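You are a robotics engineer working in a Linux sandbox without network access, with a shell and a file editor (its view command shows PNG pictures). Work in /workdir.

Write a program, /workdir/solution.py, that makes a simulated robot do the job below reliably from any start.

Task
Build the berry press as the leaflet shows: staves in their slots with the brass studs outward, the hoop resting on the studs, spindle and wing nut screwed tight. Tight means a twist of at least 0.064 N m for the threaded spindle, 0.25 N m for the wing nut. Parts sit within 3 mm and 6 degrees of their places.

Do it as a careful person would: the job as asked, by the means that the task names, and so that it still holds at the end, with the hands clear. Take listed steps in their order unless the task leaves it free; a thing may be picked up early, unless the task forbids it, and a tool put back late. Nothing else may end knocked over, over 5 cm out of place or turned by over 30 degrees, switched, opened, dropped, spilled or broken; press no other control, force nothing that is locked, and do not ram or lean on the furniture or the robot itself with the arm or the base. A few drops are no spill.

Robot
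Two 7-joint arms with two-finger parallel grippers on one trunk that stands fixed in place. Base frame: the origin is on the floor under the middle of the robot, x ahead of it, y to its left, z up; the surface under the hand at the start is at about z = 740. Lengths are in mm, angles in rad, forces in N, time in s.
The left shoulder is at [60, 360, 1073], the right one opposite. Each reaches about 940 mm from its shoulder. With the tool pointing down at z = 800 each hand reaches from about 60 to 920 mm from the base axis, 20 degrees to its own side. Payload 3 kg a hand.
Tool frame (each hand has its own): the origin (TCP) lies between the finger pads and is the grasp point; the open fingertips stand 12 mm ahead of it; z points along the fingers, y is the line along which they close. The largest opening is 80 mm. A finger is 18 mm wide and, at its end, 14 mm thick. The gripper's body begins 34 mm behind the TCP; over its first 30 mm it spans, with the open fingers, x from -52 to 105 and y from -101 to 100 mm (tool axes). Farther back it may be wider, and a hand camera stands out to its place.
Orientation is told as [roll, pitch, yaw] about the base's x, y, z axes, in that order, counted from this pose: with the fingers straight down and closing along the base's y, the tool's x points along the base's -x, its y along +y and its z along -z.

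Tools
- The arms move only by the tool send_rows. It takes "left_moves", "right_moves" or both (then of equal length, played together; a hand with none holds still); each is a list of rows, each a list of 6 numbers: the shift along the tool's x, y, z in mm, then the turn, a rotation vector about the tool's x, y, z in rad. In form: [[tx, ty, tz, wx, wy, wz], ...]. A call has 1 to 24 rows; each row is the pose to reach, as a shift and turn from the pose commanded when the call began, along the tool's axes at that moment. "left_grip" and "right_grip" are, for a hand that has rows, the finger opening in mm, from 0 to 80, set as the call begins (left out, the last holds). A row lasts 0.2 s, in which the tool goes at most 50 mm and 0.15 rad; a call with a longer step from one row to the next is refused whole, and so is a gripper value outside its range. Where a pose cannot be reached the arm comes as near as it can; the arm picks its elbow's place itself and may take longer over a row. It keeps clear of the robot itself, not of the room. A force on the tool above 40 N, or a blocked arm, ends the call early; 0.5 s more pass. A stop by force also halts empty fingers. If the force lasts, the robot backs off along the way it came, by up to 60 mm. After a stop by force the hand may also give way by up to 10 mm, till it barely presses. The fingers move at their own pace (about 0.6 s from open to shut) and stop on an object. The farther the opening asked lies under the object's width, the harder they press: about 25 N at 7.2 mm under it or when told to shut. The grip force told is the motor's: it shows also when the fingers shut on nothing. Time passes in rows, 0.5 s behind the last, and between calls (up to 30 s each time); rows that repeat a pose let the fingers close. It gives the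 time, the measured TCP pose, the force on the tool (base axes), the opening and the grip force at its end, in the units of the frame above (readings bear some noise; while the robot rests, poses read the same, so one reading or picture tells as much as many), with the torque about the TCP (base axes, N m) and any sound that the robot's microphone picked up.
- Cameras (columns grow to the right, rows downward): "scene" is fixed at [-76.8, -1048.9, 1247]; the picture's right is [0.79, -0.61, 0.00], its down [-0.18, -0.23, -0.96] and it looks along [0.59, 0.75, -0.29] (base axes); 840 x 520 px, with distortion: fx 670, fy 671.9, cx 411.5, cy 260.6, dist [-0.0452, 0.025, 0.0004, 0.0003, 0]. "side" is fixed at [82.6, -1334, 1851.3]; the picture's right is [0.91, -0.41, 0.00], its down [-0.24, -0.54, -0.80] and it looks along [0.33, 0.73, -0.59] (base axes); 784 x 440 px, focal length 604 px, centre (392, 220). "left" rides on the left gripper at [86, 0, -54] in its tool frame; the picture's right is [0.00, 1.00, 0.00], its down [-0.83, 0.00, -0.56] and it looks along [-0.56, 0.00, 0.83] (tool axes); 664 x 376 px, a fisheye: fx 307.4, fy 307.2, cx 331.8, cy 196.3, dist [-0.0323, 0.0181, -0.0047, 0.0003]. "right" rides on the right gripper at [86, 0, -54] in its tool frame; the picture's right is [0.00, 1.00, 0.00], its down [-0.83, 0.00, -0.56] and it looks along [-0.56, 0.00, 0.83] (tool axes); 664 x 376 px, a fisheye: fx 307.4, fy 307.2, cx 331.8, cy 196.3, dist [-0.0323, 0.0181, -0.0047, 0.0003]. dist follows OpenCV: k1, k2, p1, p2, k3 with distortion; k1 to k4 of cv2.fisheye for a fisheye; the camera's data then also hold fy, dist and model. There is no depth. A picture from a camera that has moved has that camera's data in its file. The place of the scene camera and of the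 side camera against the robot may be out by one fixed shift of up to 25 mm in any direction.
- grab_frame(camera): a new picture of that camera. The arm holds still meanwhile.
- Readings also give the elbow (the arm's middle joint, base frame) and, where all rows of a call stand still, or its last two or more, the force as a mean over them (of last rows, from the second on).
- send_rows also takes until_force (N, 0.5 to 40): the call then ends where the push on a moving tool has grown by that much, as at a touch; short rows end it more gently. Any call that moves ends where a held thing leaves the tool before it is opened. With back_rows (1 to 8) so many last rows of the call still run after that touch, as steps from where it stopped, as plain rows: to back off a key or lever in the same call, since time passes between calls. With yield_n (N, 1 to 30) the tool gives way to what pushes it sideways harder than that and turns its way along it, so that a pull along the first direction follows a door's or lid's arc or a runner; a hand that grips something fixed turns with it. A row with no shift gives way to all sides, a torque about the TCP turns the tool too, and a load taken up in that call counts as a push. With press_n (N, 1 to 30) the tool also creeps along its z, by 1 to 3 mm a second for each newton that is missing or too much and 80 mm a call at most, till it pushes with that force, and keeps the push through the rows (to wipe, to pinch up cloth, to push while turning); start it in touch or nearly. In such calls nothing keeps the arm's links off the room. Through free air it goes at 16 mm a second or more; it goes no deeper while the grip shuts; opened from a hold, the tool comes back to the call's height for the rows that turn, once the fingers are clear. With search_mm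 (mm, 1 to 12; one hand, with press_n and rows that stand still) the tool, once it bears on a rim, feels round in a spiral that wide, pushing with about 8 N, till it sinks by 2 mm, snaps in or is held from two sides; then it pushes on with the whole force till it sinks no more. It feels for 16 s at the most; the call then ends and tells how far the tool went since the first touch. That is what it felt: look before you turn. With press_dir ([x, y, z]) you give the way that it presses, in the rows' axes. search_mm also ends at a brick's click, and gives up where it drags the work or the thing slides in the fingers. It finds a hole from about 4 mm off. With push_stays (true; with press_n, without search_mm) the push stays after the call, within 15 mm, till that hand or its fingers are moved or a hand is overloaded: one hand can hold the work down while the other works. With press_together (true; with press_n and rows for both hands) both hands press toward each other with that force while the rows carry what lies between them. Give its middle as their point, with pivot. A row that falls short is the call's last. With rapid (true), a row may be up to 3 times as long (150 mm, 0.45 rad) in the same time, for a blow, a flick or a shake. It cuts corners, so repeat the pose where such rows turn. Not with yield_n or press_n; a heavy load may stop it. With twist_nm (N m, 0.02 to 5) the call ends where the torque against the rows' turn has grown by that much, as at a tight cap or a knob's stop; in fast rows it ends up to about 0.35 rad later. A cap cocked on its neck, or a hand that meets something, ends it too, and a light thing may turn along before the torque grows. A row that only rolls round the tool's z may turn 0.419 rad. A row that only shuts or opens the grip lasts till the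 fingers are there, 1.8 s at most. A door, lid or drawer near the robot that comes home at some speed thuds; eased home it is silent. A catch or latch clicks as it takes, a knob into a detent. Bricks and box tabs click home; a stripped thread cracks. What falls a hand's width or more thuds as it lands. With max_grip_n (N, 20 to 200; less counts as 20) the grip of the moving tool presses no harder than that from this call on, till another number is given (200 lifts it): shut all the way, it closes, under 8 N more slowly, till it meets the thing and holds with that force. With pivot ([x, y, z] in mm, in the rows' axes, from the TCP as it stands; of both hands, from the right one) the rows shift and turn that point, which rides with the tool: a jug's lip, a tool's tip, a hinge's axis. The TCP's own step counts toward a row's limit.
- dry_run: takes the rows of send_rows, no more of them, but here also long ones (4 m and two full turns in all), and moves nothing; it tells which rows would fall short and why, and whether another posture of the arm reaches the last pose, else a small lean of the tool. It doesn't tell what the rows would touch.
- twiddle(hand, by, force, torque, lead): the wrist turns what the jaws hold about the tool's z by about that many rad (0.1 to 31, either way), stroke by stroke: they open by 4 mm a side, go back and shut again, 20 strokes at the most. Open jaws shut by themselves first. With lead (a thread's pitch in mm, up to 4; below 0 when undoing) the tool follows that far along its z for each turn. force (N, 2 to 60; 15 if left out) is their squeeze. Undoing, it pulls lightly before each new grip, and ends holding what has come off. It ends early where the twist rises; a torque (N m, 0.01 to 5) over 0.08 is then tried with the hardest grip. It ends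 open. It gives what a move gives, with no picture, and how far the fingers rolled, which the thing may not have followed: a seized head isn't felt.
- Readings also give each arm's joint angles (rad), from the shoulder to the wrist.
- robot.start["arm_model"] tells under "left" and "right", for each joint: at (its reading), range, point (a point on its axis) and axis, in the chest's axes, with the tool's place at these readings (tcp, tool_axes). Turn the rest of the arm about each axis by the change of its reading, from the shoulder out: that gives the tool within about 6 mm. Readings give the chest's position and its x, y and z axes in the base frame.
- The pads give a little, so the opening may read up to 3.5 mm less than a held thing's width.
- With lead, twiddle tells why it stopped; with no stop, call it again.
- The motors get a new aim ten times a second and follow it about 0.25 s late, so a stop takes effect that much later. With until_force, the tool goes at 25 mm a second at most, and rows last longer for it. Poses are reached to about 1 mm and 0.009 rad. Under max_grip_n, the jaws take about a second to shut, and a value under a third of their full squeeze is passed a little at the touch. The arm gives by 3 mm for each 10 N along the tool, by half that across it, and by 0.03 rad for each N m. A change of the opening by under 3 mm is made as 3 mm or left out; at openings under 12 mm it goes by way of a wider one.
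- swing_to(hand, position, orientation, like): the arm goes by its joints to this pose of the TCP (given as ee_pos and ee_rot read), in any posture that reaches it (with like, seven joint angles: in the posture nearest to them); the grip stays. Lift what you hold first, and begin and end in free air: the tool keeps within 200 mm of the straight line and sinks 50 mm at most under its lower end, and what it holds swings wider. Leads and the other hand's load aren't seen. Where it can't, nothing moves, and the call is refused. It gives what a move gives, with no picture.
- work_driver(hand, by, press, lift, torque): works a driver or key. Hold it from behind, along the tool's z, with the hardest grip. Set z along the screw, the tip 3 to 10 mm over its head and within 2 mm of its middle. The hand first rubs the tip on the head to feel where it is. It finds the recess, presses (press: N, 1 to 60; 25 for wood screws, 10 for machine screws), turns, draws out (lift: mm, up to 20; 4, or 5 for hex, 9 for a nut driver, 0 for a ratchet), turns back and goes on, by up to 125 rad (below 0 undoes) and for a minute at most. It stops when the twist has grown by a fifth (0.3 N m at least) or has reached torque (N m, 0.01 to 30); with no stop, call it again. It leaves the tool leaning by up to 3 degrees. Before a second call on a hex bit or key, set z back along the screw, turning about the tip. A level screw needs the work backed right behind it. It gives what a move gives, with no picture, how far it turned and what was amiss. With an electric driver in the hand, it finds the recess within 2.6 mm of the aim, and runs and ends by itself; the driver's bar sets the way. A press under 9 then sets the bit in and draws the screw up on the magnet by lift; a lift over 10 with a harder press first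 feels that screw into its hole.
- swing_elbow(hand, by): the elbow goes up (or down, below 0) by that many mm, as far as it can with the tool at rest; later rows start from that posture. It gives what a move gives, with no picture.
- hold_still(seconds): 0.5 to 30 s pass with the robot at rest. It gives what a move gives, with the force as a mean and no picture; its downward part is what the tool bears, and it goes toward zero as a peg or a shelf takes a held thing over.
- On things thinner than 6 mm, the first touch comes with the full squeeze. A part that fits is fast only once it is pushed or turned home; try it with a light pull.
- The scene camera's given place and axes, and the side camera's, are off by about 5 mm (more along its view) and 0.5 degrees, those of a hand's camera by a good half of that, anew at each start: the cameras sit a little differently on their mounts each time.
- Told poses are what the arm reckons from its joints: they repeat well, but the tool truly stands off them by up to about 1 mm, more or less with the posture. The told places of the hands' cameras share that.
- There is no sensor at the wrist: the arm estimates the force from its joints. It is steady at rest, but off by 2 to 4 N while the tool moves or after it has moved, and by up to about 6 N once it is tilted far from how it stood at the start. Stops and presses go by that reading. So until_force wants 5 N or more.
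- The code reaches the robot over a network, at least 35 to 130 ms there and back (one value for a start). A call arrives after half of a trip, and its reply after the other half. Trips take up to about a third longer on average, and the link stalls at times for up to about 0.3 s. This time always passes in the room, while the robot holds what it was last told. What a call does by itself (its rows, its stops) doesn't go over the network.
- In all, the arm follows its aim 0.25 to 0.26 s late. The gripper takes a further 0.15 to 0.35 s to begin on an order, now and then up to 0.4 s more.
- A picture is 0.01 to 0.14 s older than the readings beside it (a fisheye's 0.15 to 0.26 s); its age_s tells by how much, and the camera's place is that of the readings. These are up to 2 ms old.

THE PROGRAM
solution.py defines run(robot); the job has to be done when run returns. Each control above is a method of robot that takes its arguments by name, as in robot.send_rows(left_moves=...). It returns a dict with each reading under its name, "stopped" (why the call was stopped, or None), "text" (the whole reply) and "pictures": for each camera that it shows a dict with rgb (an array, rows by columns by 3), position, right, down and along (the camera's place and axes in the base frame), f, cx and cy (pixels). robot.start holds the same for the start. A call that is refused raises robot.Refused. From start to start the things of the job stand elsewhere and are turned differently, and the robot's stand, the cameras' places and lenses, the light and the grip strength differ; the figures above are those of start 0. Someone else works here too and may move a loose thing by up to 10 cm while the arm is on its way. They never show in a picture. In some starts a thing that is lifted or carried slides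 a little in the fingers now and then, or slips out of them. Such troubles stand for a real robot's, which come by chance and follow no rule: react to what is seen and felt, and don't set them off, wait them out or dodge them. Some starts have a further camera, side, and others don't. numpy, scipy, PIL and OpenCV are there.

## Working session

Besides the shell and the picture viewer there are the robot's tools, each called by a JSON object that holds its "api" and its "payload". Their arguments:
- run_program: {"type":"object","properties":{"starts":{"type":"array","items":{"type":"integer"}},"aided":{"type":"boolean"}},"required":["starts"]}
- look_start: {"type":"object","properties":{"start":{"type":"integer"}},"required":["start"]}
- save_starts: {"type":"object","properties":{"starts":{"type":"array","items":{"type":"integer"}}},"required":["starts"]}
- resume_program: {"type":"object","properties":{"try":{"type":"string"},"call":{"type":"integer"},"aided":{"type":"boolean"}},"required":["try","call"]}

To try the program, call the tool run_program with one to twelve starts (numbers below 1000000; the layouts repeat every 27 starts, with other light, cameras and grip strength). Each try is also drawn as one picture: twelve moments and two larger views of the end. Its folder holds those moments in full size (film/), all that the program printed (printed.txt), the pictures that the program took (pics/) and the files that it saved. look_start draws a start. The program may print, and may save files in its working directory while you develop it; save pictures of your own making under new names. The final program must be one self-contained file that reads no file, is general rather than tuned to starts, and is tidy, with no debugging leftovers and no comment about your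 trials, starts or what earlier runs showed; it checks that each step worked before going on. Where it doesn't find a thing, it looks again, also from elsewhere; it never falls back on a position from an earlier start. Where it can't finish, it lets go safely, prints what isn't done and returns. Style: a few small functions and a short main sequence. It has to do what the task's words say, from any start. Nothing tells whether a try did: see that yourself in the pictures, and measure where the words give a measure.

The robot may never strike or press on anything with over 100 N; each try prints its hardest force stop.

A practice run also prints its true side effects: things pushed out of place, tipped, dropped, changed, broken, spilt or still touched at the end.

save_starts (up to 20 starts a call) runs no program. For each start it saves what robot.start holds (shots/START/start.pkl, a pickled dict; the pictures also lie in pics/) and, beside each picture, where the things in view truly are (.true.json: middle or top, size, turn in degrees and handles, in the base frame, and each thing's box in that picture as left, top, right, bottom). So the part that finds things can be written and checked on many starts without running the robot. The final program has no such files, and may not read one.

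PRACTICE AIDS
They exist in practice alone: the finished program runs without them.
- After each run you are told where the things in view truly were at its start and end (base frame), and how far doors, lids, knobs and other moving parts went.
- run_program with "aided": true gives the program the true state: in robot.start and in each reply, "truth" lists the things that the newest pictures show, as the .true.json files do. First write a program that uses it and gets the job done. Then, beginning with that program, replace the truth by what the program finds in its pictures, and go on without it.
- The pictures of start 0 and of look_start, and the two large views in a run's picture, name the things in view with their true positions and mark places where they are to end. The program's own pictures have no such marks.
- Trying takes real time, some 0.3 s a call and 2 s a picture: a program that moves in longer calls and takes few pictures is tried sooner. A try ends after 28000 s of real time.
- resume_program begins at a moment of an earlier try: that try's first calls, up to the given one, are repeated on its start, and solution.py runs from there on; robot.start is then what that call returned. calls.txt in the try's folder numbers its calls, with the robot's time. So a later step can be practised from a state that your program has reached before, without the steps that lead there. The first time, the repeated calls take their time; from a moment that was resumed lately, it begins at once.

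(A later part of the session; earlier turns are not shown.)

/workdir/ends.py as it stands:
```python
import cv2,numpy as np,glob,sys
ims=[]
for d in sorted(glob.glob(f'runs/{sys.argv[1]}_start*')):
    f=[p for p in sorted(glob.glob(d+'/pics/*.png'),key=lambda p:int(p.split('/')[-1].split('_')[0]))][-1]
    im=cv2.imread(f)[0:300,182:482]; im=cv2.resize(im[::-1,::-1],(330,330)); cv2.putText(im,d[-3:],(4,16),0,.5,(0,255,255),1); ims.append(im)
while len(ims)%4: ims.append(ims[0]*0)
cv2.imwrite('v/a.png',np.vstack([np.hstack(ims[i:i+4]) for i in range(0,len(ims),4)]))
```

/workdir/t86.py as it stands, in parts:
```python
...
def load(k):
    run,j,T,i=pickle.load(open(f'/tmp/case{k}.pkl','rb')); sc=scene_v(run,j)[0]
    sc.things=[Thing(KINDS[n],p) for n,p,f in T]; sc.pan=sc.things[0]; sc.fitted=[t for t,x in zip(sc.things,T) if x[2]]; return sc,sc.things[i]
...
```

{"api": "run_program", "payload": {"starts": [294,295,296,297,298,299,300,301,302,303,304,305]}}

```text
start 294: the program ran to its end; ended at 1816 s after 915 calls; force stops 0; side effects: none; picture: runs/054_start294/film.png
truly, at the start (base frame, mm): berry press pan middle [806.0, -159.0, 767.0], turned -90.0 degrees; oak stave middle [656.0, 221.0, 800.0], turned -93.0 degrees; oak stave middle [653.0, 169.0, 800.0], turned -93.0 degrees; oak stave middle [650.0, 117.0, 800.0], turned -93.0 degrees; oak stave middle [647.0, 65.0, 800.0], turned -93.0 degrees; oak stave middle [644.0, 13.0, 800.0], turned -93.0 degrees; oak stave middle [715.0, 218.0, 800.0], turned -93.0 degrees; oak stave middle [713.0, 166.0, 800.0], turned -93.0 degrees; oak stave middle [710.0, 114.0, 800.0], turned -93.0 degrees; oak stave middle [707.0, 62.0, 800.0], turned -93.0 degrees; oak stave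 middle [704.0, 10.0, 800.0], turned -93.0 degrees; steel hoop middle [836.0, 107.0, 758.0], turned -93.0 degrees; strainer disc middle [847.0, -339.0, 761.0], turned -93.0 degrees; return spring middle [701.0, -541.0, 778.0], turned 175.0 degrees; pressure plate middle [620.0, -266.0, 764.0], turned -131.0 degrees; dark spacer middle [841.0, -442.0, 758.0], turned -93.0 degrees
truly, at the end (base frame, mm): berry press pan middle [631.0, -118.0, 767.0], turned -96.0 degrees; oak stave middle [619.0, -73.0, 824.0], turned -150.0 degrees; oak stave middle [674.0, -167.0, 824.0], turned 30.0 degrees; oak stave middle [610.0, -161.0, 824.0], turned -42.0 degrees; oak stave middle [697.0, -142.0, 824.0], turned 66.0 degrees; oak stave middle [593.0, -132.0, 824.0], turned -77.0 degrees; oak stave middle [683.0, -79.0, 824.0], turned 138.0 degrees; oak stave middle [652.0, -65.0, 824.0], turned 174.0 degrees; oak stave middle [700.0, -108.0, 824.0], turned 102.0 degrees; oak stave middle [641.0, -174.0, 824.0], turned -6.0 degrees; oak stave middle [596.0, -98.0, 824.0], turned -114.0 degrees; steel hoop middle [647.0, -120.0, 860.0], turned -95.0 degrees; strainer disc middle [647.0, -120.0, 785.0], turned -96.0 degrees; return spring middle [646.0, -121.0, 824.0], turned -81.0 degrees; pressure plate middle [647.0, -120.0, 867.0], turned -142.0 degrees; dark spacer middle [648.0, -121.0, 890.0], turned -47.0 degrees

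start 295: the program ran to its end; ended at 1110 s after 620 calls; force stops 0; side effects: none; picture: runs/054_start295/film.png
truly, at the start (base frame, mm): berry press pan middle [825.0, -92.0, 767.0], turned -93.0 degrees; oak stave middle [613.0, 266.0, 800.0], turned -91.0 degrees; oak stave middle [613.0, 214.0, 800.0], turned -91.0 degrees; oak stave middle [612.0, 162.0, 800.0], turned -91.0 degrees; oak stave middle [612.0, 110.0, 800.0], turned -91.0 degrees; oak stave middle [611.0, 58.0, 800.0], turned -91.0 degrees; oak stave middle [673.0, 265.0, 800.0], turned -91.0 degrees; oak stave middle [673.0, 213.0, 800.0], turned -91.0 degrees; oak stave middle [672.0, 161.0, 800.0], turned -91.0 degrees; oak stave middle [672.0, 109.0, 800.0], turned -91.0 degrees; oak stave middle [671.0, 57.0, 800.0], turned -91.0 degrees; steel hoop middle [798.0, 160.0, 758.0], turned -91.0 degrees; strainer disc middle [829.0, -285.0, 761.0], turned -91.0 degrees; return spring middle [602.0, -420.0, 778.0], turned 125.0 degrees; pressure plate middle [650.0, -221.0, 764.0], turned 95.0 degrees; dark spacer middle [828.0, -388.0, 758.0], turned -91.0 degrees
truly, at the end (base frame, mm): berry press pan middle [606.0, -69.0, 767.0], turned -93.0 degrees; oak stave middle [675.0, -56.0, 824.0], turned 105.0 degrees; oak stave middle [625.0, -15.0, 824.0], turned 177.0 degrees; oak stave middle [570.0, -51.0, 824.0], turned -111.0 degrees; oak stave middle [652.0, -116.0, 824.0], turned 33.0 degrees; oak stave middle [673.0, -90.0, 824.0], turned 69.0 degrees; oak stave middle [657.0, -28.0, 824.0], turned 141.0 degrees; oak stave middle [592.0, -24.0, 824.0], turned -147.0 degrees; oak stave middle [588.0, -113.0, 824.0], turned -38.0 degrees; oak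 stave middle [619.0, -125.0, 824.0], turned -3.0 degrees; oak stave middle [569.0, -85.0, 824.0], turned -75.0 degrees; steel hoop middle [621.0, -69.0, 860.0], turned -93.0 degrees; strainer disc middle [622.0, -70.0, 785.0], turned -93.0 degrees; return spring middle [622.0, -71.0, 824.0], turned 121.0 degrees; pressure plate middle [623.0, -70.0, 867.0], turned 86.0 degrees; dark spacer middle [623.0, -70.0, 906.0], turned -97.0 degrees

start 296: the program ran to its end; ended at 1289 s after 695 calls; force stops 0; side effects: none; picture: runs/054_start296/film.png
truly, at the start (base frame, mm): berry press pan middle [818.0, -156.0, 767.0], turned -84.0 degrees; oak stave middle [610.0, 211.0, 800.0], turned -88.0 degrees; oak stave middle [611.0, 159.0, 800.0], turned -88.0 degrees; oak stave middle [613.0, 107.0, 800.0], turned -88.0 degrees; oak stave middle [614.0, 55.0, 800.0], turned -88.0 degrees; oak stave middle [616.0, 3.0, 800.0], turned -88.0 degrees; oak stave middle [670.0, 212.0, 800.0], turned -88.0 degrees; oak stave middle [671.0, 160.0, 800.0], turned -88.0 degrees; oak stave middle [673.0, 109.0, 800.0], turned -88.0 degrees; oak stave middle [674.0, 57.0, 800.0], turned -88.0 degrees; oak stave middle [676.0, 5.0, 800.0], turned -88.0 degrees; steel hoop middle [799.0, 112.0, 758.0], turned -88.0 degrees; strainer disc middle [847.0, -332.0, 761.0], turned -88.0 degrees; return spring middle [561.0, -527.0, 751.0], turned -84.0 degrees; pressure plate middle [598.0, -306.0, 765.0], turned 132.0 degrees; dark spacer middle [850.0, -434.0, 758.0], turned -88.0 degrees
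truly, at the end (base frame, mm): berry press pan middle [615.0, -130.0, 767.0], turned -90.0 degrees; oak stave middle [631.0, -75.0, 824.0], turned -180.0 degrees; oak stave middle [579.0, -113.0, 824.0], turned -108.0 degrees; oak stave middle [683.0, -113.0, 824.0], turned 108.0 degrees; oak stave middle [663.0, -175.0, 824.0], turned 36.0 degrees; oak stave middle [599.0, -175.0, 824.0], turned -36.0 degrees; oak stave middle [664.0, -86.0, 824.0], turned 144.0 degrees; oak stave middle [598.0, -86.0, 824.0], turned -144.0 degrees; oak stave middle [683.0, -147.0, 824.0], turned 71.0 degrees; oak stave middle [631.0, -185.0, 824.0], turned 0.0 degrees; oak stave middle [579.0, -147.0, 824.0], turned -72.0 degrees; steel hoop middle [632.0, -130.0, 860.0], turned -89.0 degrees; strainer disc middle [631.0, -130.0, 785.0], turned -100.0 degrees; return spring middle [632.0, -131.0, 824.0], turned -69.0 degrees; pressure plate middle [630.0, -130.0, 867.0], turned 180.0 degrees; dark spacer middle [630.0, -131.0, 906.0], turned -6.0 degrees

start 297: the program ran to its end; ended at 1278 s after 680 calls; force stops 0; side effects: none; picture: runs/054_start297/film.png
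truly, at the start (base frame, mm): berry press pan middle [842.0, -42.0, 767.0], turned -90.0 degrees; oak stave middle [605.0, 313.0, 800.0], turned -89.0 degrees; oak stave middle [606.0, 261.0, 800.0], turned -89.0 degrees; oak stave middle [607.0, 209.0, 800.0], turned -89.0 degrees; oak stave middle [608.0, 157.0, 800.0], turned -89.0 degrees; oak stave middle [609.0, 105.0, 800.0], turned -89.0 degrees; oak stave middle [665.0, 314.0, 800.0], turned -89.0 degrees; oak stave middle [666.0, 262.0, 800.0], turned -89.0 degrees; oak stave middle [667.0, 210.0, 800.0], turned -89.0 degrees; oak stave middle [668.0, 158.0, 800.0], turned -89.0 degrees; oak stave middle [669.0, 106.0, 800.0], turned -89.0 degrees; steel hoop middle [793.0, 212.0, 758.0], turned -89.0 degrees; strainer disc middle [835.0, -232.0, 761.0], turned -89.0 degrees; return spring middle [765.0, -495.0, 751.0], turned 4.0 degrees; pressure plate middle [640.0, -201.0, 765.0], turned -32.0 degrees; dark spacer middle [837.0, -335.0, 758.0], turned -89.0 degrees
truly, at the end (base frame, mm): berry press pan middle [608.0, -24.0, 767.0], turned -90.0 degrees; oak stave middle [623.0, 31.0, 824.0], turned -180.0 degrees; oak stave middle [571.0, -7.0, 824.0], turned -108.0 degrees; oak stave middle [592.0, -68.0, 824.0], turned -35.0 degrees; oak stave middle [676.0, -40.0, 824.0], turned 73.0 degrees; oak stave middle [625.0, -79.0, 824.0], turned 1.0 degrees; oak stave middle [656.0, 21.0, 824.0], turned 144.0 degrees; oak stave middle [591.0, 21.0, 824.0], turned -143.0 degrees; oak stave middle [676.0, -6.0, 824.0], turned 109.0 degrees; oak stave middle [657.0, -68.0, 824.0], turned 37.0 degrees; oak stave middle [571.0, -41.0, 824.0], turned -72.0 degrees; steel hoop middle [624.0, -23.0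, 860.0], turned -89.0 degrees; strainer disc middle [624.0, -23.0, 785.0], turned -157.0 degrees; return spring middle [624.0, -23.0, 824.0], turned 51.0 degrees; pressure plate middle [625.0, -24.0, 867.0], turned 11.0 degrees; dark spacer middle [625.0, -24.0, 906.0], turned -80.0 degrees

start 298: the program ran to its end; ended at 1201 s after 659 calls; force stops 0; side effects: none; picture: runs/054_start298/film.png
truly, at the start (base frame, mm): berry press pan middle [822.0, 50.0, 767.0], turned 77.0 degrees; oak stave middle [607.0, 420.0, 800.0], turned -91.0 degrees; oak stave middle [607.0, 368.0, 800.0], turned -91.0 degrees; oak stave middle [606.0, 316.0, 800.0], turned -91.0 degrees; oak stave middle [605.0, 264.0, 800.0], turned -91.0 degrees; oak stave middle [605.0, 212.0, 800.0], turned -91.0 degrees; oak stave middle [667.0, 419.0, 800.0], turned -91.0 degrees; oak stave middle [667.0, 367.0, 800.0], turned -91.0 degrees; oak stave middle [666.0, 315.0, 800.0], turned -91.0 degrees; oak stave middle [665.0, 263.0, 800.0], turned -91.0 degrees; oak stave middle [665.0, 211.0, 800.0], turned -91.0 degrees; steel hoop middle [792.0, 314.0, 758.0], turned -91.0 degrees; strainer disc middle [822.0, -131.0, 761.0], turned -91.0 degrees; return spring middle [622.0, -240.0, 778.0], turned -104.0 degrees; pressure plate middle [702.0, -132.0, 765.0], turned -91.0 degrees; dark spacer middle [821.0, -234.0, 758.0], turned -91.0 degrees
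truly, at the end (base frame, mm): berry press pan middle [627.0, 56.0, 767.0], turned 80.0 degrees; oak stave middle [587.0, 108.0, 824.0], turned -154.0 degrees; oak stave middle [557.0, 51.0, 824.0], turned -82.0 degrees; oak stave middle [660.0, 33.0, 824.0], turned 62.0 degrees; oak stave middle [602.0, 5.0, 824.0], turned -10.0 degrees; oak stave middle [572.0, 20.0, 824.0], turned -46.0 degrees; oak stave middle [666.0, 67.0, 824.0], turned 98.0 degrees; oak stave middle [621.0, 113.0, 824.0], turned 170.0 degrees; oak stave middle [563.0, 84.0, 824.0], turned -118.0 degrees; oak stave middle [636.0, 9.0, 824.0], turned 26.0 degrees; oak stave middle [651.0, 98.0, 824.0], turned 134.0 degrees; steel hoop middle [612.0, 60.0, 860.0], turned -100.0 degrees; strainer disc middle [612.0, 58.0, 785.0], turned -102.0 degrees; return spring middle [611.0, 58.0, 824.0], turned -126.0 degrees; pressure plate middle [611.0, 59.0, 867.0], turned -33.0 degrees; dark spacer middle [611.0, 59.0, 906.0], turned -88.0 degrees

start 299: the program ran to its end; ended at 1203 s after 660 calls; force stops 0; side effects: none; picture: runs/054_start299/film.png
truly, at the start (base frame, mm): berry press pan middle [844.0, 11.0, 767.0], turned 91.0 degrees; oak stave middle [613.0, 365.0, 800.0], turned -89.0 degrees; oak stave middle [614.0, 313.0, 800.0], turned -89.0 degrees; oak stave middle [615.0, 261.0, 800.0], turned -89.0 degrees; oak stave middle [616.0, 209.0, 800.0], turned -89.0 degrees; oak stave middle [618.0, 157.0, 800.0], turned -89.0 degrees; oak stave middle [673.0, 366.0, 800.0], turned -89.0 degrees; oak stave middle [674.0, 314.0, 800.0], turned -89.0 degrees; oak stave middle [675.0, 262.0, 800.0], turned -89.0 degrees; oak stave middle [676.0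, 210.0, 800.0], turned -89.0 degrees; oak stave middle [678.0, 158.0, 800.0], turned -89.0 degrees; steel hoop middle [801.0, 265.0, 758.0], turned -89.0 degrees; strainer disc middle [834.0, -149.0, 761.0], turned 4.0 degrees; return spring middle [737.0, -446.0, 751.0], turned 180.0 degrees; pressure plate middle [727.0, -184.0, 765.0], turned -89.0 degrees; dark spacer middle [798.0, -426.0, 753.0], turned 124.0 degrees
truly, at the end (base frame, mm): berry press pan middle [649.0, 27.0, 767.0], turned 93.0 degrees; oak stave middle [663.0, 73.0, 824.0], turned 147.0 degrees; oak stave middle [598.0, 70.0, 824.0], turned -141.0 degrees; oak stave middle [581.0, 7.0, 824.0], turned -69.0 degrees; oak stave middle [603.0, -20.0, 824.0], turned -32.0 degrees; oak stave middle [667.0, -16.0, 824.0], turned 39.0 degrees; oak stave middle [684.0, 46.0, 824.0], turned 111.0 degrees; oak stave middle [630.0, 82.0, 824.0], turned -178.0 degrees; oak stave middle [580.0, 41.0, 824.0], turned -105.0 degrees; oak stave middle [686.0, 12.0, 824.0], turned 75.0 degrees; oak stave middle [635.0, -28.0, 824.0], turned 3.0 degrees; steel hoop middle [633.0, 28.0, 860.0], turned -87.0 degrees; strainer disc middle [634.0, 26.0, 785.0], turned -19.0 degrees; return spring middle [633.0, 26.0, 824.0], turned 25.0 degrees; pressure plate middle [633.0, 26.0, 867.0], turned -21.0 degrees; dark spacer middle [633.0, 27.0, 906.0], turned 142.0 degrees

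start 300: the program ran to its end; ended at 1335 s after 712 calls; force stops 0; side effects: none; picture: runs/054_start300/film.png
truly, at the start (base frame, mm): berry press pan middle [840.0, 7.0, 767.0], turned -94.0 degrees; oak stave middle [638.0, 377.0, 800.0], turned -91.0 degrees; oak stave middle [637.0, 325.0, 800.0], turned -91.0 degrees; oak stave middle [636.0, 273.0, 800.0], turned -91.0 degrees; oak stave middle [635.0, 221.0, 800.0], turned -91.0 degrees; oak stave middle [633.0, 169.0, 800.0], turned -91.0 degrees; oak stave middle [698.0, 376.0, 800.0], turned -91.0 degrees; oak stave middle [697.0, 324.0, 800.0], turned -91.0 degrees; oak stave middle [696.0, 272.0, 800.0], turned -91.0 degrees; oak stave middle [695.0, 220.0, 800.0], turned -91.0 degrees; oak stave middle [693.0, 168.0, 800.0], turned -91.0 degrees; steel hoop middle [822.0, 269.0, 758.0], turned -91.0 degrees; strainer disc middle [846.0, -177.0, 761.0], turned -91.0 degrees; return spring middle [757.0, -377.0, 778.0], turned -160.0 degrees; pressure plate middle [726.0, -176.0, 765.0], turned -91.0 degrees; dark spacer middle [844.0, -280.0, 758.0], turned -91.0 degrees
truly, at the end (base frame, mm): berry press pan middle [627.0, 44.0, 767.0], turned -93.0 degrees; oak stave middle [678.0, 86.0, 824.0], turned 141.0 degrees; oak stave middle [609.0, 0.0, 824.0], turned -39.0 degrees; oak stave middle [673.0, -3.0, 824.0], turned 33.0 degrees; oak stave middle [696.0, 58.0, 824.0], turned 105.0 degrees; oak stave middle [640.0, -12.0, 824.0], turned -3.0 degrees; oak stave middle [590.0, 28.0, 824.0], turned -75.0 degrees; oak stave middle [695.0, 24.0, 824.0], turned 69.0 degrees; oak stave middle [613.0, 89.0, 824.0], turned -146.0 degrees; oak stave middle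 [646.0, 98.0, 824.0], turned 177.0 degrees; oak stave middle [592.0, 62.0, 824.0], turned -111.0 degrees; steel hoop middle [643.0, 44.0, 860.0], turned -93.0 degrees; strainer disc middle [644.0, 42.0, 785.0], turned -93.0 degrees; return spring middle [644.0, 42.0, 824.0], turned -161.0 degrees; pressure plate middle [644.0, 43.0, 867.0], turned -22.0 degrees; dark spacer middle [644.0, 43.0, 906.0], turned -34.0 degrees

start 301: the program ran to its end; ended at 1211 s after 653 calls; force stops 0; side effects: none; picture: runs/054_start301/film.png
truly, at the start (base frame, mm): berry press pan middle [791.0, 60.0, 767.0], turned -90.0 degrees; oak stave middle [650.0, 420.0, 800.0], turned -91.0 degrees; oak stave middle [649.0, 368.0, 800.0], turned -91.0 degrees; oak stave middle [648.0, 316.0, 800.0], turned -91.0 degrees; oak stave middle [648.0, 264.0, 800.0], turned -91.0 degrees; oak stave middle [647.0, 212.0, 800.0], turned -91.0 degrees; oak stave middle [710.0, 419.0, 800.0], turned -91.0 degrees; oak stave middle [709.0, 367.0, 800.0], turned -91.0 degrees; oak stave middle [708.0, 315.0, 800.0], turned -91.0 degrees; oak stave middle [708.0, 263.0, 800.0], turned -91.0 degrees; oak stave middle [707.0, 211.0, 800.0], turned -91.0 degrees; steel hoop middle [834.0, 314.0, 758.0], turned -91.0 degrees; strainer disc middle [850.0, -99.0, 761.0], turned 13.0 degrees; return spring middle [657.0, -173.0, 778.0], turned -95.0 degrees; pressure plate middle [744.0, -132.0, 765.0], turned -91.0 degrees; dark spacer middle [862.0, -235.0, 758.0], turned -91.0 degrees
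truly, at the end (base frame, mm): berry press pan middle [643.0, 55.0, 767.0], turned -90.0 degrees; oak stave middle [712.0, 38.0, 824.0], turned 72.0 degrees; oak stave middle [626.0, 10.0, 824.0], turned -35.0 degrees; oak stave middle [691.0, 10.0, 824.0], turned 35.0 degrees; oak stave middle [711.0, 72.0, 824.0], turned 108.0 degrees; oak stave middle [658.0, 0.0, 824.0], turned 0.0 degrees; oak stave middle [606.0, 38.0, 824.0], turned -72.0 degrees; oak stave middle [691.0, 99.0, 824.0], turned 144.0 degrees; oak stave middle [626.0, 99.0, 824.0], turned -144.0 degrees; oak stave middle [659.0, 110.0, 824.0], turned 180.0 degrees; oak stave middle [606.0, 72.0, 824.0], turned -108.0 degrees; steel hoop middle [659.0, 56.0, 860.0], turned -90.0 degrees; strainer disc middle [659.0, 55.0, 785.0], turned -12.0 degrees; return spring middle [659.0, 55.0, 824.0], turned -120.0 degrees; pressure plate middle [658.0, 54.0, 867.0], turned -23.0 degrees; dark spacer middle [658.0, 54.0, 906.0], turned -24.0 degrees

start 302: the program ran to its end; ended at 2205 s after 1108 calls; force stops 0; side effects: none; picture: runs/054_start302/film.png
truly, at the start (base frame, mm): berry press pan middle [812.0, -104.0, 767.0], turned -99.0 degrees; oak stave middle [607.0, 262.0, 800.0], turned -89.0 degrees; oak stave middle [608.0, 210.0, 800.0], turned -89.0 degrees; oak stave middle [609.0, 158.0, 800.0], turned -89.0 degrees; oak stave middle [611.0, 106.0, 800.0], turned -89.0 degrees; oak stave middle [612.0, 54.0, 800.0], turned -89.0 degrees; oak stave middle [667.0, 264.0, 800.0], turned -89.0 degrees; oak stave middle [668.0, 212.0, 800.0], turned -89.0 degrees; oak stave middle [669.0, 160.0, 800.0], turned -89.0 degrees; oak stave middle [670.0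, 108.0, 800.0], turned -89.0 degrees; oak stave middle [672.0, 56.0, 800.0], turned -89.0 degrees; steel hoop middle [795.0, 163.0, 758.0], turned -89.0 degrees; strainer disc middle [841.0, -281.0, 761.0], turned -89.0 degrees; return spring middle [640.0, -260.0, 778.0], turned -42.0 degrees; pressure plate middle [721.0, -286.0, 765.0], turned -89.0 degrees; dark spacer middle [843.0, -384.0, 758.0], turned -89.0 degrees
truly, at the end (base frame, mm): berry press pan middle [611.0, -72.0, 767.0], turned -99.0 degrees; oak stave middle [652.0, -124.0, 824.0], turned 27.0 degrees; oak stave middle [681.0, -66.0, 824.0], turned 99.0 degrees; oak stave middle [577.0, -49.0, 824.0], turned -117.0 degrees; oak stave middle [635.0, -20.0, 824.0], turned 171.0 degrees; oak stave middle [676.0, -99.0, 824.0], turned 63.0 degrees; oak stave middle [666.0, -35.0, 824.0], turned 135.0 degrees; oak stave middle [602.0, -25.0, 824.0], turned -153.0 degrees; oak stave middle [587.0, -113.0, 824.0], turned -45.0 degrees; oak stave middle [618.0, -129.0, 824.0], turned -9.0 degrees; oak stave middle [572.0, -83.0, 824.0], turned -81.0 degrees; steel hoop middle [627.0, -75.0, 860.0], turned -99.0 degrees; strainer disc middle [627.0, -75.0, 785.0], turned -96.0 degrees; return spring middle [626.0, -73.0, 824.0], turned -70.0 degrees; pressure plate middle [628.0, -74.0, 867.0], turned -19.0 degrees; dark spacer middle [627.0, -74.0, 906.0], turned -51.0 degrees

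start 303: the program ran to its end; ended at 1266 s after 663 calls; force stops 0; side effects: none; picture: runs/054_start303/film.png
truly, at the start (base frame, mm): berry press pan middle [841.0, 0.0, 767.0], turned -88.0 degrees; oak stave middle [639.0, 364.0, 800.0], turned -92.0 degrees; oak stave middle [637.0, 312.0, 800.0], turned -92.0 degrees; oak stave middle [636.0, 260.0, 800.0], turned -92.0 degrees; oak stave middle [634.0, 208.0, 800.0], turned -92.0 degrees; oak stave middle [633.0, 156.0, 800.0], turned -92.0 degrees; oak stave middle [699.0, 362.0, 800.0], turned -92.0 degrees; oak stave middle [697.0, 310.0, 800.0], turned -92.0 degrees; oak stave middle [696.0, 258.0, 800.0], turned -92.0 degrees; oak stave middle [694.0, 206.0, 800.0], turned -92.0 degrees; oak stave middle [693.0, 154.0, 800.0], turned -92.0 degrees; steel hoop middle [822.0, 254.0, 758.0], turned -92.0 degrees; strainer disc middle [844.0, -191.0, 761.0], turned -92.0 degrees; return spring middle [559.0, -368.0, 751.0], turned 86.0 degrees; pressure plate middle [724.0, -190.0, 765.0], turned -92.0 degrees; dark spacer middle [841.0, -294.0, 758.0], turned -92.0 degrees
truly, at the end (base frame, mm): berry press pan middle [626.0, 25.0, 767.0], turned -89.0 degrees; oak stave middle [610.0, -20.0, 824.0], turned -34.0 degrees; oak stave middle [675.0, -19.0, 824.0], turned 37.0 degrees; oak stave middle [694.0, 43.0, 824.0], turned 109.0 degrees; oak stave middle [643.0, -30.0, 824.0], turned 1.0 degrees; oak stave middle [590.0, 6.0, 824.0], turned -71.0 degrees; oak stave middle [673.0, 71.0, 824.0], turned 145.0 degrees; oak stave middle [609.0, 69.0, 824.0], turned -143.0 degrees; oak stave middle [641.0, 80.0, 824.0], turned -179.0 degrees; oak stave middle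 [589.0, 41.0, 824.0], turned -107.0 degrees; oak stave middle [694.0, 9.0, 824.0], turned 73.0 degrees; steel hoop middle [642.0, 27.0, 860.0], turned -88.0 degrees; strainer disc middle [642.0, 25.0, 785.0], turned -89.0 degrees; return spring middle [641.0, 25.0, 824.0], turned -87.0 degrees; pressure plate middle [641.0, 25.0, 867.0], turned -23.0 degrees; dark spacer middle [642.0, 25.0, 906.0], turned -73.0 degrees

start 304: the program ran to its end; ended at 1407 s after 753 calls; force stops 0; side effects: none; picture: runs/054_start304/film.png
truly, at the start (base frame, mm): berry press pan middle [833.0, -36.0, 767.0], turned -92.0 degrees; oak stave middle [629.0, 321.0, 800.0], turned -90.0 degrees; oak stave middle [629.0, 269.0, 800.0], turned -90.0 degrees; oak stave middle [629.0, 217.0, 800.0], turned -90.0 degrees; oak stave middle [628.0, 165.0, 800.0], turned -90.0 degrees; oak stave middle [628.0, 113.0, 800.0], turned -90.0 degrees; oak stave middle [689.0, 320.0, 800.0], turned -90.0 degrees; oak stave middle [689.0, 268.0, 800.0], turned -90.0 degrees; oak stave middle [689.0, 216.0, 800.0], turned -90.0 degrees; oak stave middle [688.0, 164.0, 800.0], turned -90.0 degrees; oak stave middle [688.0, 112.0, 800.0], turned -90.0 degrees; steel hoop middle [815.0, 215.0, 758.0], turned -90.0 degrees; strainer disc middle [919.0, -242.0, 758.0], turned 92.0 degrees; return spring middle [674.0, -492.0, 751.0], turned -177.0 degrees; pressure plate middle [689.0, -202.0, 765.0], turned 84.0 degrees; dark spacer middle [838.0, -474.0, 753.0], turned -117.0 degrees
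truly, at the end (base frame, mm): berry press pan middle [624.0, -17.0, 767.0], turned -91.0 degrees; oak stave middle [607.0, -61.0, 824.0], turned -36.0 degrees; oak stave middle [693.0, -1.0, 824.0], turned 107.0 degrees; oak stave middle [672.0, -62.0, 824.0], turned 35.0 degrees; oak stave middle [692.0, -35.0, 824.0], turned 71.0 degrees; oak stave middle [638.0, -72.0, 824.0], turned -2.0 degrees; oak stave middle [673.0, 27.0, 824.0], turned 143.0 degrees; oak stave middle [609.0, 28.0, 824.0], turned -145.0 degrees; oak stave middle [642.0, 38.0, 824.0], turned 179.0 degrees; oak stave middle [588.0, 1.0, 824.0], turned -109.0 degrees; oak stave middle [588.0, -33.0, 824.0], turned -73.0 degrees; steel hoop middle [640.0, -16.0, 860.0], turned -91.0 degrees; strainer disc middle [641.0, -17.0, 785.0], turned 30.0 degrees; return spring middle [641.0, -19.0, 824.0], turned 21.0 degrees; pressure plate middle [640.0, -18.0, 867.0], turned 111.0 degrees; dark spacer middle [641.0, -18.0, 906.0], turned -145.0 degrees

start 305: the program ran to its end; ended at 1167 s after 633 calls; force stops 0; side effects: none; picture: runs/054_start305/film.png
truly, at the start (base frame, mm): berry press pan middle [809.0, -155.0, 767.0], turned -88.0 degrees; oak stave middle [654.0, 227.0, 800.0], turned -93.0 degrees; oak stave middle [651.0, 175.0, 800.0], turned -93.0 degrees; oak stave middle [648.0, 123.0, 800.0], turned -93.0 degrees; oak stave middle [645.0, 71.0, 800.0], turned -93.0 degrees; oak stave middle [643.0, 19.0, 800.0], turned -93.0 degrees; oak stave middle [714.0, 224.0, 800.0], turned -93.0 degrees; oak stave middle [711.0, 172.0, 800.0], turned -93.0 degrees; oak stave middle [708.0, 120.0, 800.0], turned -93.0 degrees; oak stave middle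 [705.0, 68.0, 800.0], turned -93.0 degrees; oak stave middle [703.0, 16.0, 800.0], turned -93.0 degrees; steel hoop middle [834.0, 113.0, 758.0], turned -93.0 degrees; strainer disc middle [897.0, -312.0, 761.0], turned 2.0 degrees; return spring middle [633.0, -403.0, 778.0], turned -46.0 degrees; pressure plate middle [725.0, -329.0, 765.0], turned -93.0 degrees; dark spacer middle [839.0, -436.0, 758.0], turned -93.0 degrees
truly, at the end (base frame, mm): berry press pan middle [630.0, -110.0, 767.0], turned -95.0 degrees; oak stave middle [618.0, -65.0, 824.0], turned -149.0 degrees; oak stave middle [700.0, -99.0, 824.0], turned 103.0 degrees; oak stave middle [674.0, -159.0, 824.0], turned 31.0 degrees; oak stave middle [610.0, -154.0, 824.0], turned -41.0 degrees; oak stave middle [697.0, -133.0, 824.0], turned 67.0 degrees; oak stave middle [682.0, -70.0, 824.0], turned 139.0 degrees; oak stave middle [651.0, -57.0, 824.0], turned 175.0 degrees; oak stave middle [595.0, -91.0, 824.0], turned -113.0 degrees; oak stave middle [642.0, -167.0, 824.0], turned -5.0 degrees; oak stave middle [593.0, -124.0, 824.0], turned -77.0 degrees; steel hoop middle [646.0, -111.0, 860.0], turned -95.0 degrees; strainer disc middle [646.0, -112.0, 785.0], turned -24.0 degrees; return spring middle [646.0, -113.0, 824.0], turned -45.0 degrees; pressure plate middle [646.0, -112.0, 867.0], turned -28.0 degrees; dark spacer middle [646.0, -112.0, 890.0], turned -65.0 degrees
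```

```bash
cd /workdir; for d in runs/054_*; do echo $d $(grep -v '^truly' $d/printed.txt | wc -c); done; python3 ends.py 054
```

```text
runs/054_start294 0
runs/054_start295 0
runs/054_start296 0
runs/054_start297 0
runs/054_start298 0
runs/054_start299 0
runs/054_start300 0
runs/054_start301 0
runs/054_start302 0
runs/054_start303 0
runs/054_start304 0
runs/054_start305 0
```

View /workdir/v/a.png

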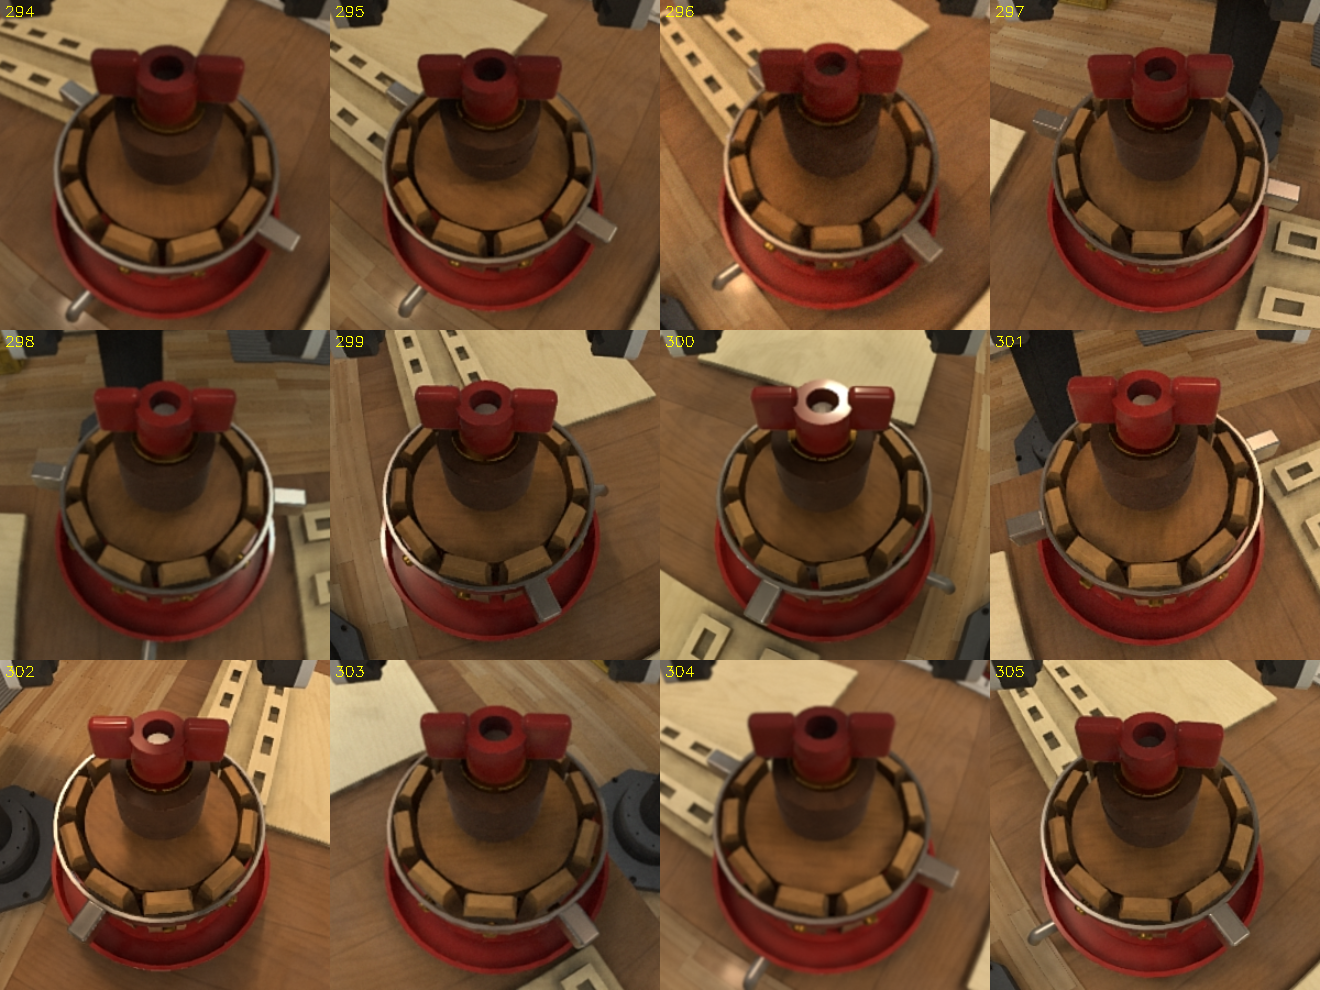

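```bash
cd /workdir; cat runs/054_start294/printed.txt | cut -c1-200; cat > t106.py <<'EOF'
import re,glob,numpy as np,json,sys
for d in sorted(glob.glob('runs/%s_*'%sys.argv[1])):
    L=[l for l in open(d+'/printed.txt') if 'at the end' in l]
    if not L: print(d,'no truth'); continue
    T=[(m[0].strip(),np.array(eval(m[1])),float(m[2])) for m in re.findall(r'([a-z ]+) middle (\[.*?\]), turned (-?[\d.]+)',L[0].split('mm):')[1])]
    S=[t for t in T if 'stave' in t[0]]; c=np.mean([t[1] for t in S],0); pan=T[0][2]
    r=[np.hypot(*(t[1]-c)[:2]) for t in S]; yaw=[(t[2]-pan-18+18)%36-18 for t in S]
    out=[(np.degrees(np.arctan2(*(t[1]-c)[1::-1]))+90-t[2]+180)%360-180 for t in S]
    print(d[-3:],'r %.1f-%.1f'%(min(r),max(r)),'z',{t[1][2] for t in S},'yaw err',max(np.abs(yaw)),'facing',round(max(np.abs(out))),'hoop',[(t[2]-pan+90)%180-90 for t in T if 'hoop' in t[0]],'off',[(round(float(np.hypot(*(t[1]-c)[:2])),1),int(t[1][2])) for t in T[11:]])
EOF
python3 t106.py 054; python3 - <<'EOF'
import glob,json,numpy as np
for s in (294,302,304):
    print('##',s); out=[]
    for f in sorted(glob.glob(f'/workdir/runs/054_start{s}/pics/*.json'),key=lambda f:int(f.split('/')[-1].split('_')[0])):
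        j=json.load(open(f)); n=f.split('/')[-1].split('_'); 
        if n[1][0] in 'lr' and int(n[0])>100: out.append('%s%s(%d,%d,%d)'%(n[0],n[1][0],*np.round(np.array(j['position'])/10)))
    print(len(out),' '.join(out) if s!=304 else '')
EOF
```

```text
runs/054_start294 no truth
runs/054_start295 no truth
runs/054_start296 no truth
runs/054_start297 no truth
runs/054_start298 no truth
runs/054_start299 no truth
runs/054_start300 no truth
runs/054_start301 no truth
runs/054_start302 no truth
runs/054_start303 no truth
runs/054_start304 no truth
runs/054_start305 no truth
## 294
139 103r(71,-23,98) 107r(74,-52,98) 115r(60,-21,105) 125r(60,-21,97) 135r(60,-20,103) 147r(58,-7,103) 152r(84,-33,90) 160r(66,-14,106) 164r(66,-14,106) 172r(70,-19,103) 176r(67,-62,90) 186r(59,-51,101) 190r(51,-45,101) 194r(52,-56,101) 198r(57,-50,105) 203r(62,-54,90) 210r(64,-21,104) 218r(64,-21,103) 222r(60,1,92) 233l(61,7,102) 237l(53,14,102) 242r(53,-12,102) 248l(59,8,105) 253r(54,2,92) 261r(50,-15,107) 265r(50,-15,92) 275r(50,-15,90) 280r(51,-15,103) 284r(60,7,92) 291r(63,-27,107) 295r(63,-27,92) 301r(63,-27,93) 308r(63,-27,92) 313r(63,-27,90) 317r(63,-26,103) 321r(54,7,92) 330r(78,-18,107) 334r(78,-18,92) 341r(78,-18,93) 352r(78,-18,93) 358r(78,-18,90) 362r(77,-17,103) 367l(61,22,92) 375l(75,-1,107) 379l(75,-1,92) 385l(75,-1,90) 389l(74,-2,103) 394l(55,23,92) 401l(57,1,107) 405l(57,1,92) 415l(57,1,92) 422l(57,1,92) 429l(57,1,90) 433l(58,0,103) 438r(55,12,93) 445r(54,-23,108) 450r(55,-23,94) 456r(55,-23,92) 460r(55,-22,103) 464r(55,17,93) 471r(72,-25,108) 476r(72,-25,94) 482r(72,-25,92) 486r(71,-24,104) 490r(60,12,94) 498r(79,-9,108) 503r(79,-9,94) 512r(79,-9,92) 516r(78,-9,103) 522l(61,17,93) 529l(66,3,108) 534l(66,3,94) 542l(66,3,92) 546l(66,2,104) 551r(51,-40,105) 555r(46,-61,101) 559r(37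,-54,101) 563r(39,-66,101) 568r(68,-41,105) 572r(70,-22,101) 576r(68,-16,101) 580r(70,-26,101) 586l(56,17,105) 591r(60,-10,101) 596l(52,10,101) 601r(52,-16,101) 613r(68,-16,101) 617r(63,-9,101) 621r(62,-21,101) 631r(69,-19,101) 635r(61,-14,101) 639r(60,-26,101) 643r(86,-18,84) 651r(72,-47,83) 660r(68,-36,91) 664r(67,-37,90) 675r(58,-38,101) 679r(50,-33,101) 683r(50,-43,101) 688r(56,-42,105) 692r(67,-43,91) 699r(62,-56,85) 708r(62,-57,93) 715r(51,-6,108) 719r(51,-6,94) 728r(51,-6,92) 733r(52,-7,103) 738l(85,29,84) 742l(68,16,101) 746l(65,21,101) 750l(66,9,101) 754l(88,19,89) 761l(60,37,87) 771l(53,34,86) 778l(66,4,101) 782l(66,4,95) 794l(66,-3,104) 799r(57,-34,88) 806r(60,-21,101) 810r(60,-21,100) 819r(60,-20,103) 823r(74,-48,84) 830r(60,-21,99) 834r(60,-21,99) 844r(61,-20,103) 848r(61,-57,88) 852r(47,-53,83) 859r(64,-21,102) 863r(64,-21,101) 876r(64,-21,103) 880r(56,-52,87) 887r(64,-21,101) 891r(64,-21,99) 900r(64,-21,103) 904r(71,-42,87) 911r(64,-21,102) 915r(64,-21,101) 924r(64,-21,103) 970r(57,-17,103)
## 302
171 102r(57,-16,105) 111r(57,-16,97) 123r(58,-15,103) 139r(62,-16,103) 143r(83,-27,90) 151r(64,-9,106) 155r(64,-9,106) 163r(68,-14,103) 167r(67,-34,90) 175r(61,-16,104) 182r(61,-16,103) 186r(56,5,92) 194r(48,-10,107) 198r(48,-10,92) 205r(48,-10,90) 209r(49,-10,103) 213r(56,10,92) 221r(60,-22,107) 225r(60,-22,92) 233r(60,-22,90) 238r(60,-21,103) 242r(50,5,92) 249r(76,-14,107) 254r(76,-14,92) 259r(76,-14,92) 265r(76,-14,92) 276r(76,-14,90) 280r(75,-14,103) 285l(56,26,92) 293l(73,3,106) 297l(73,3,92) 308l(73,3,90) 312l(72,2,104) 316l(56,21,92) 323l(56,6,107) 328l(56,6,92) 335l(56,6,90) 339l(56,5,104) 344r(56,16,93) 352r(52,-18,108) 356r(52,-18,94) 361r(52,-18,92) 365r(53,-17,103) 369r(50,10,93) 380l(51,16,102) 384l(43,22,102) 388l(44,11,102) 393l(49,16,105) 397l(51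,20,101) 401l(42,26,101) 405l(44,15,101) 409l(61,28,94) 416l(71,27,96) 426l(62,22,95) 430l(60,25,101) 434l(52,30,101) 438l(52,19,101) 443l(61,30,95) 450l(56,37,93) 459l(52,26,95) 467l(69,-20,110) 472l(69,-20,96) 482l(69,-20,96) 486l(69,-20,94) 490l(69,-19,104) 495l(58,25,94) 504l(77,-5,110) 508l(77,-5,95) 514l(77,-5,94) 518l(76,-5,103) 523l(71,29,87) 531l(71,27,90) 537l(71,27,90) 544l(72,23,90) 552l(71,24,89) 561l(71,17,90) 568l(71,12,87) 575l(71,27,90) 582l(60,23,101) 586l(52,29,101) 590l(52,18,101) 596r(51,-37,105) 600r(48,-24,101) 604r(41,-20,101) 608r(40,-30,101) 613r(68,-37,105) 617r(71,-36,101) 621r(71,-30,101) 625r(71,-41,101) 630l(52,20,105) 635l(47,17,101) 639l(39,23,101) 643l(40,12,101) 647l(71,24,90) 654l(71,29,87) 663l(71,22,90) 670l(71,16,89) 677l(72,26,90) 684l(71,11,87) 692l(71,24,89) 697l(72,23,90) 705l(57,14,91) 713l(77,19,85) 722l(66,0,95) 726l(61,14,105) 730l(53,20,105) 734l(54,9,105) 739l(71,28,87) 746l(71,24,89) 751l(71,22,90) 759l(71,24,89) 767l(71,17,90) 774l(71,11,87) 783l(71,24,89) 790l(71,29,86) 797l(67,5,91) 805l(76,14,81) 814l(77,15,93) 821l(65,7,108) 825l(65,7,94) 833l(65,7,92) 837l(65,6,103) 842l(71,27,90) 849l(71,16,89) 856l(71,11,87) 865l(71,24,89) 870l(71,24,90) 878l(67,34,90) 888l(69,35,90) 896l(71,39,83) 905l(57,43,92) 913l(49,0,108) 917l(49,-1,94) 924l(49,-1,92) 928l(50,-1,103) 932l(79,32,87) 936l(69,20,101) 940l(61,26,101) 944l(61,14,101) 948l(78,27,87) 955l(65,9,101) 960l(65,8,95) 967l(64,1,103) 972r(64,-32,88) 981r(61,-30,101) 985r(53,-25,101) 989r(53,-36,101) 993r(58,-30,105) 997r(64,-31,88) 1004r(61,-16,103) 1008r(61,-16,102) 1015r(61,-16,103) 1019r(63,-55,84) 1023r(71,-63,82) 1031r(61,-16,102) 1035r(61,-16,101) 1047r(61,-16,103) 1051r(74,-44,84) 1058r(57,-16,99) 1062r(57,-16,98) 1070r(58,-15,103) 1074r(57,-51,87) 1081r(61,-16,101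) 1085r(61,-16,100) 1091r(61,-16,103) 1095r(53,-43,85) 1099r(49,-32,85) 1107r(61,-14,104) 1111r(61,-14,102) 1120r(61,-16,103) 1167r(66,-16,103)
## 304
111 
```

```bash
cd /workdir && cat > pic2.py <<'EOF'
import sys,glob,cv2,numpy as np
ims=[]
for a in sys.argv[1:]:
    s,n=a.split(':'); f=glob.glob(f'runs/*_start{s}/pics/{int(n):03d}_*.png')[-1]
    im=cv2.imread(f)[::-1,::-1][:,60:-60].copy(); im=cv2.resize(im,None,fx=.8,fy=.8,interpolation=cv2.INTER_AREA); cv2.putText(im,a,(4,16),0,.5,(0,255,255),1); ims.append(im)
while len(ims)%4: ims.append(ims[0]*0)
cv2.imwrite('v/a.png',np.vstack([np.hstack(ims[i:i+4]) for i in range(0,len(ims),4)]))
EOF
python3 pic2.py 294:186 294:237 294:242 294:253 294:546 294:591 294:631 294:742 302:365 302:380 302:384 302:430 302:582 302:726 302:936 302:981
```

```text
(no output)
```

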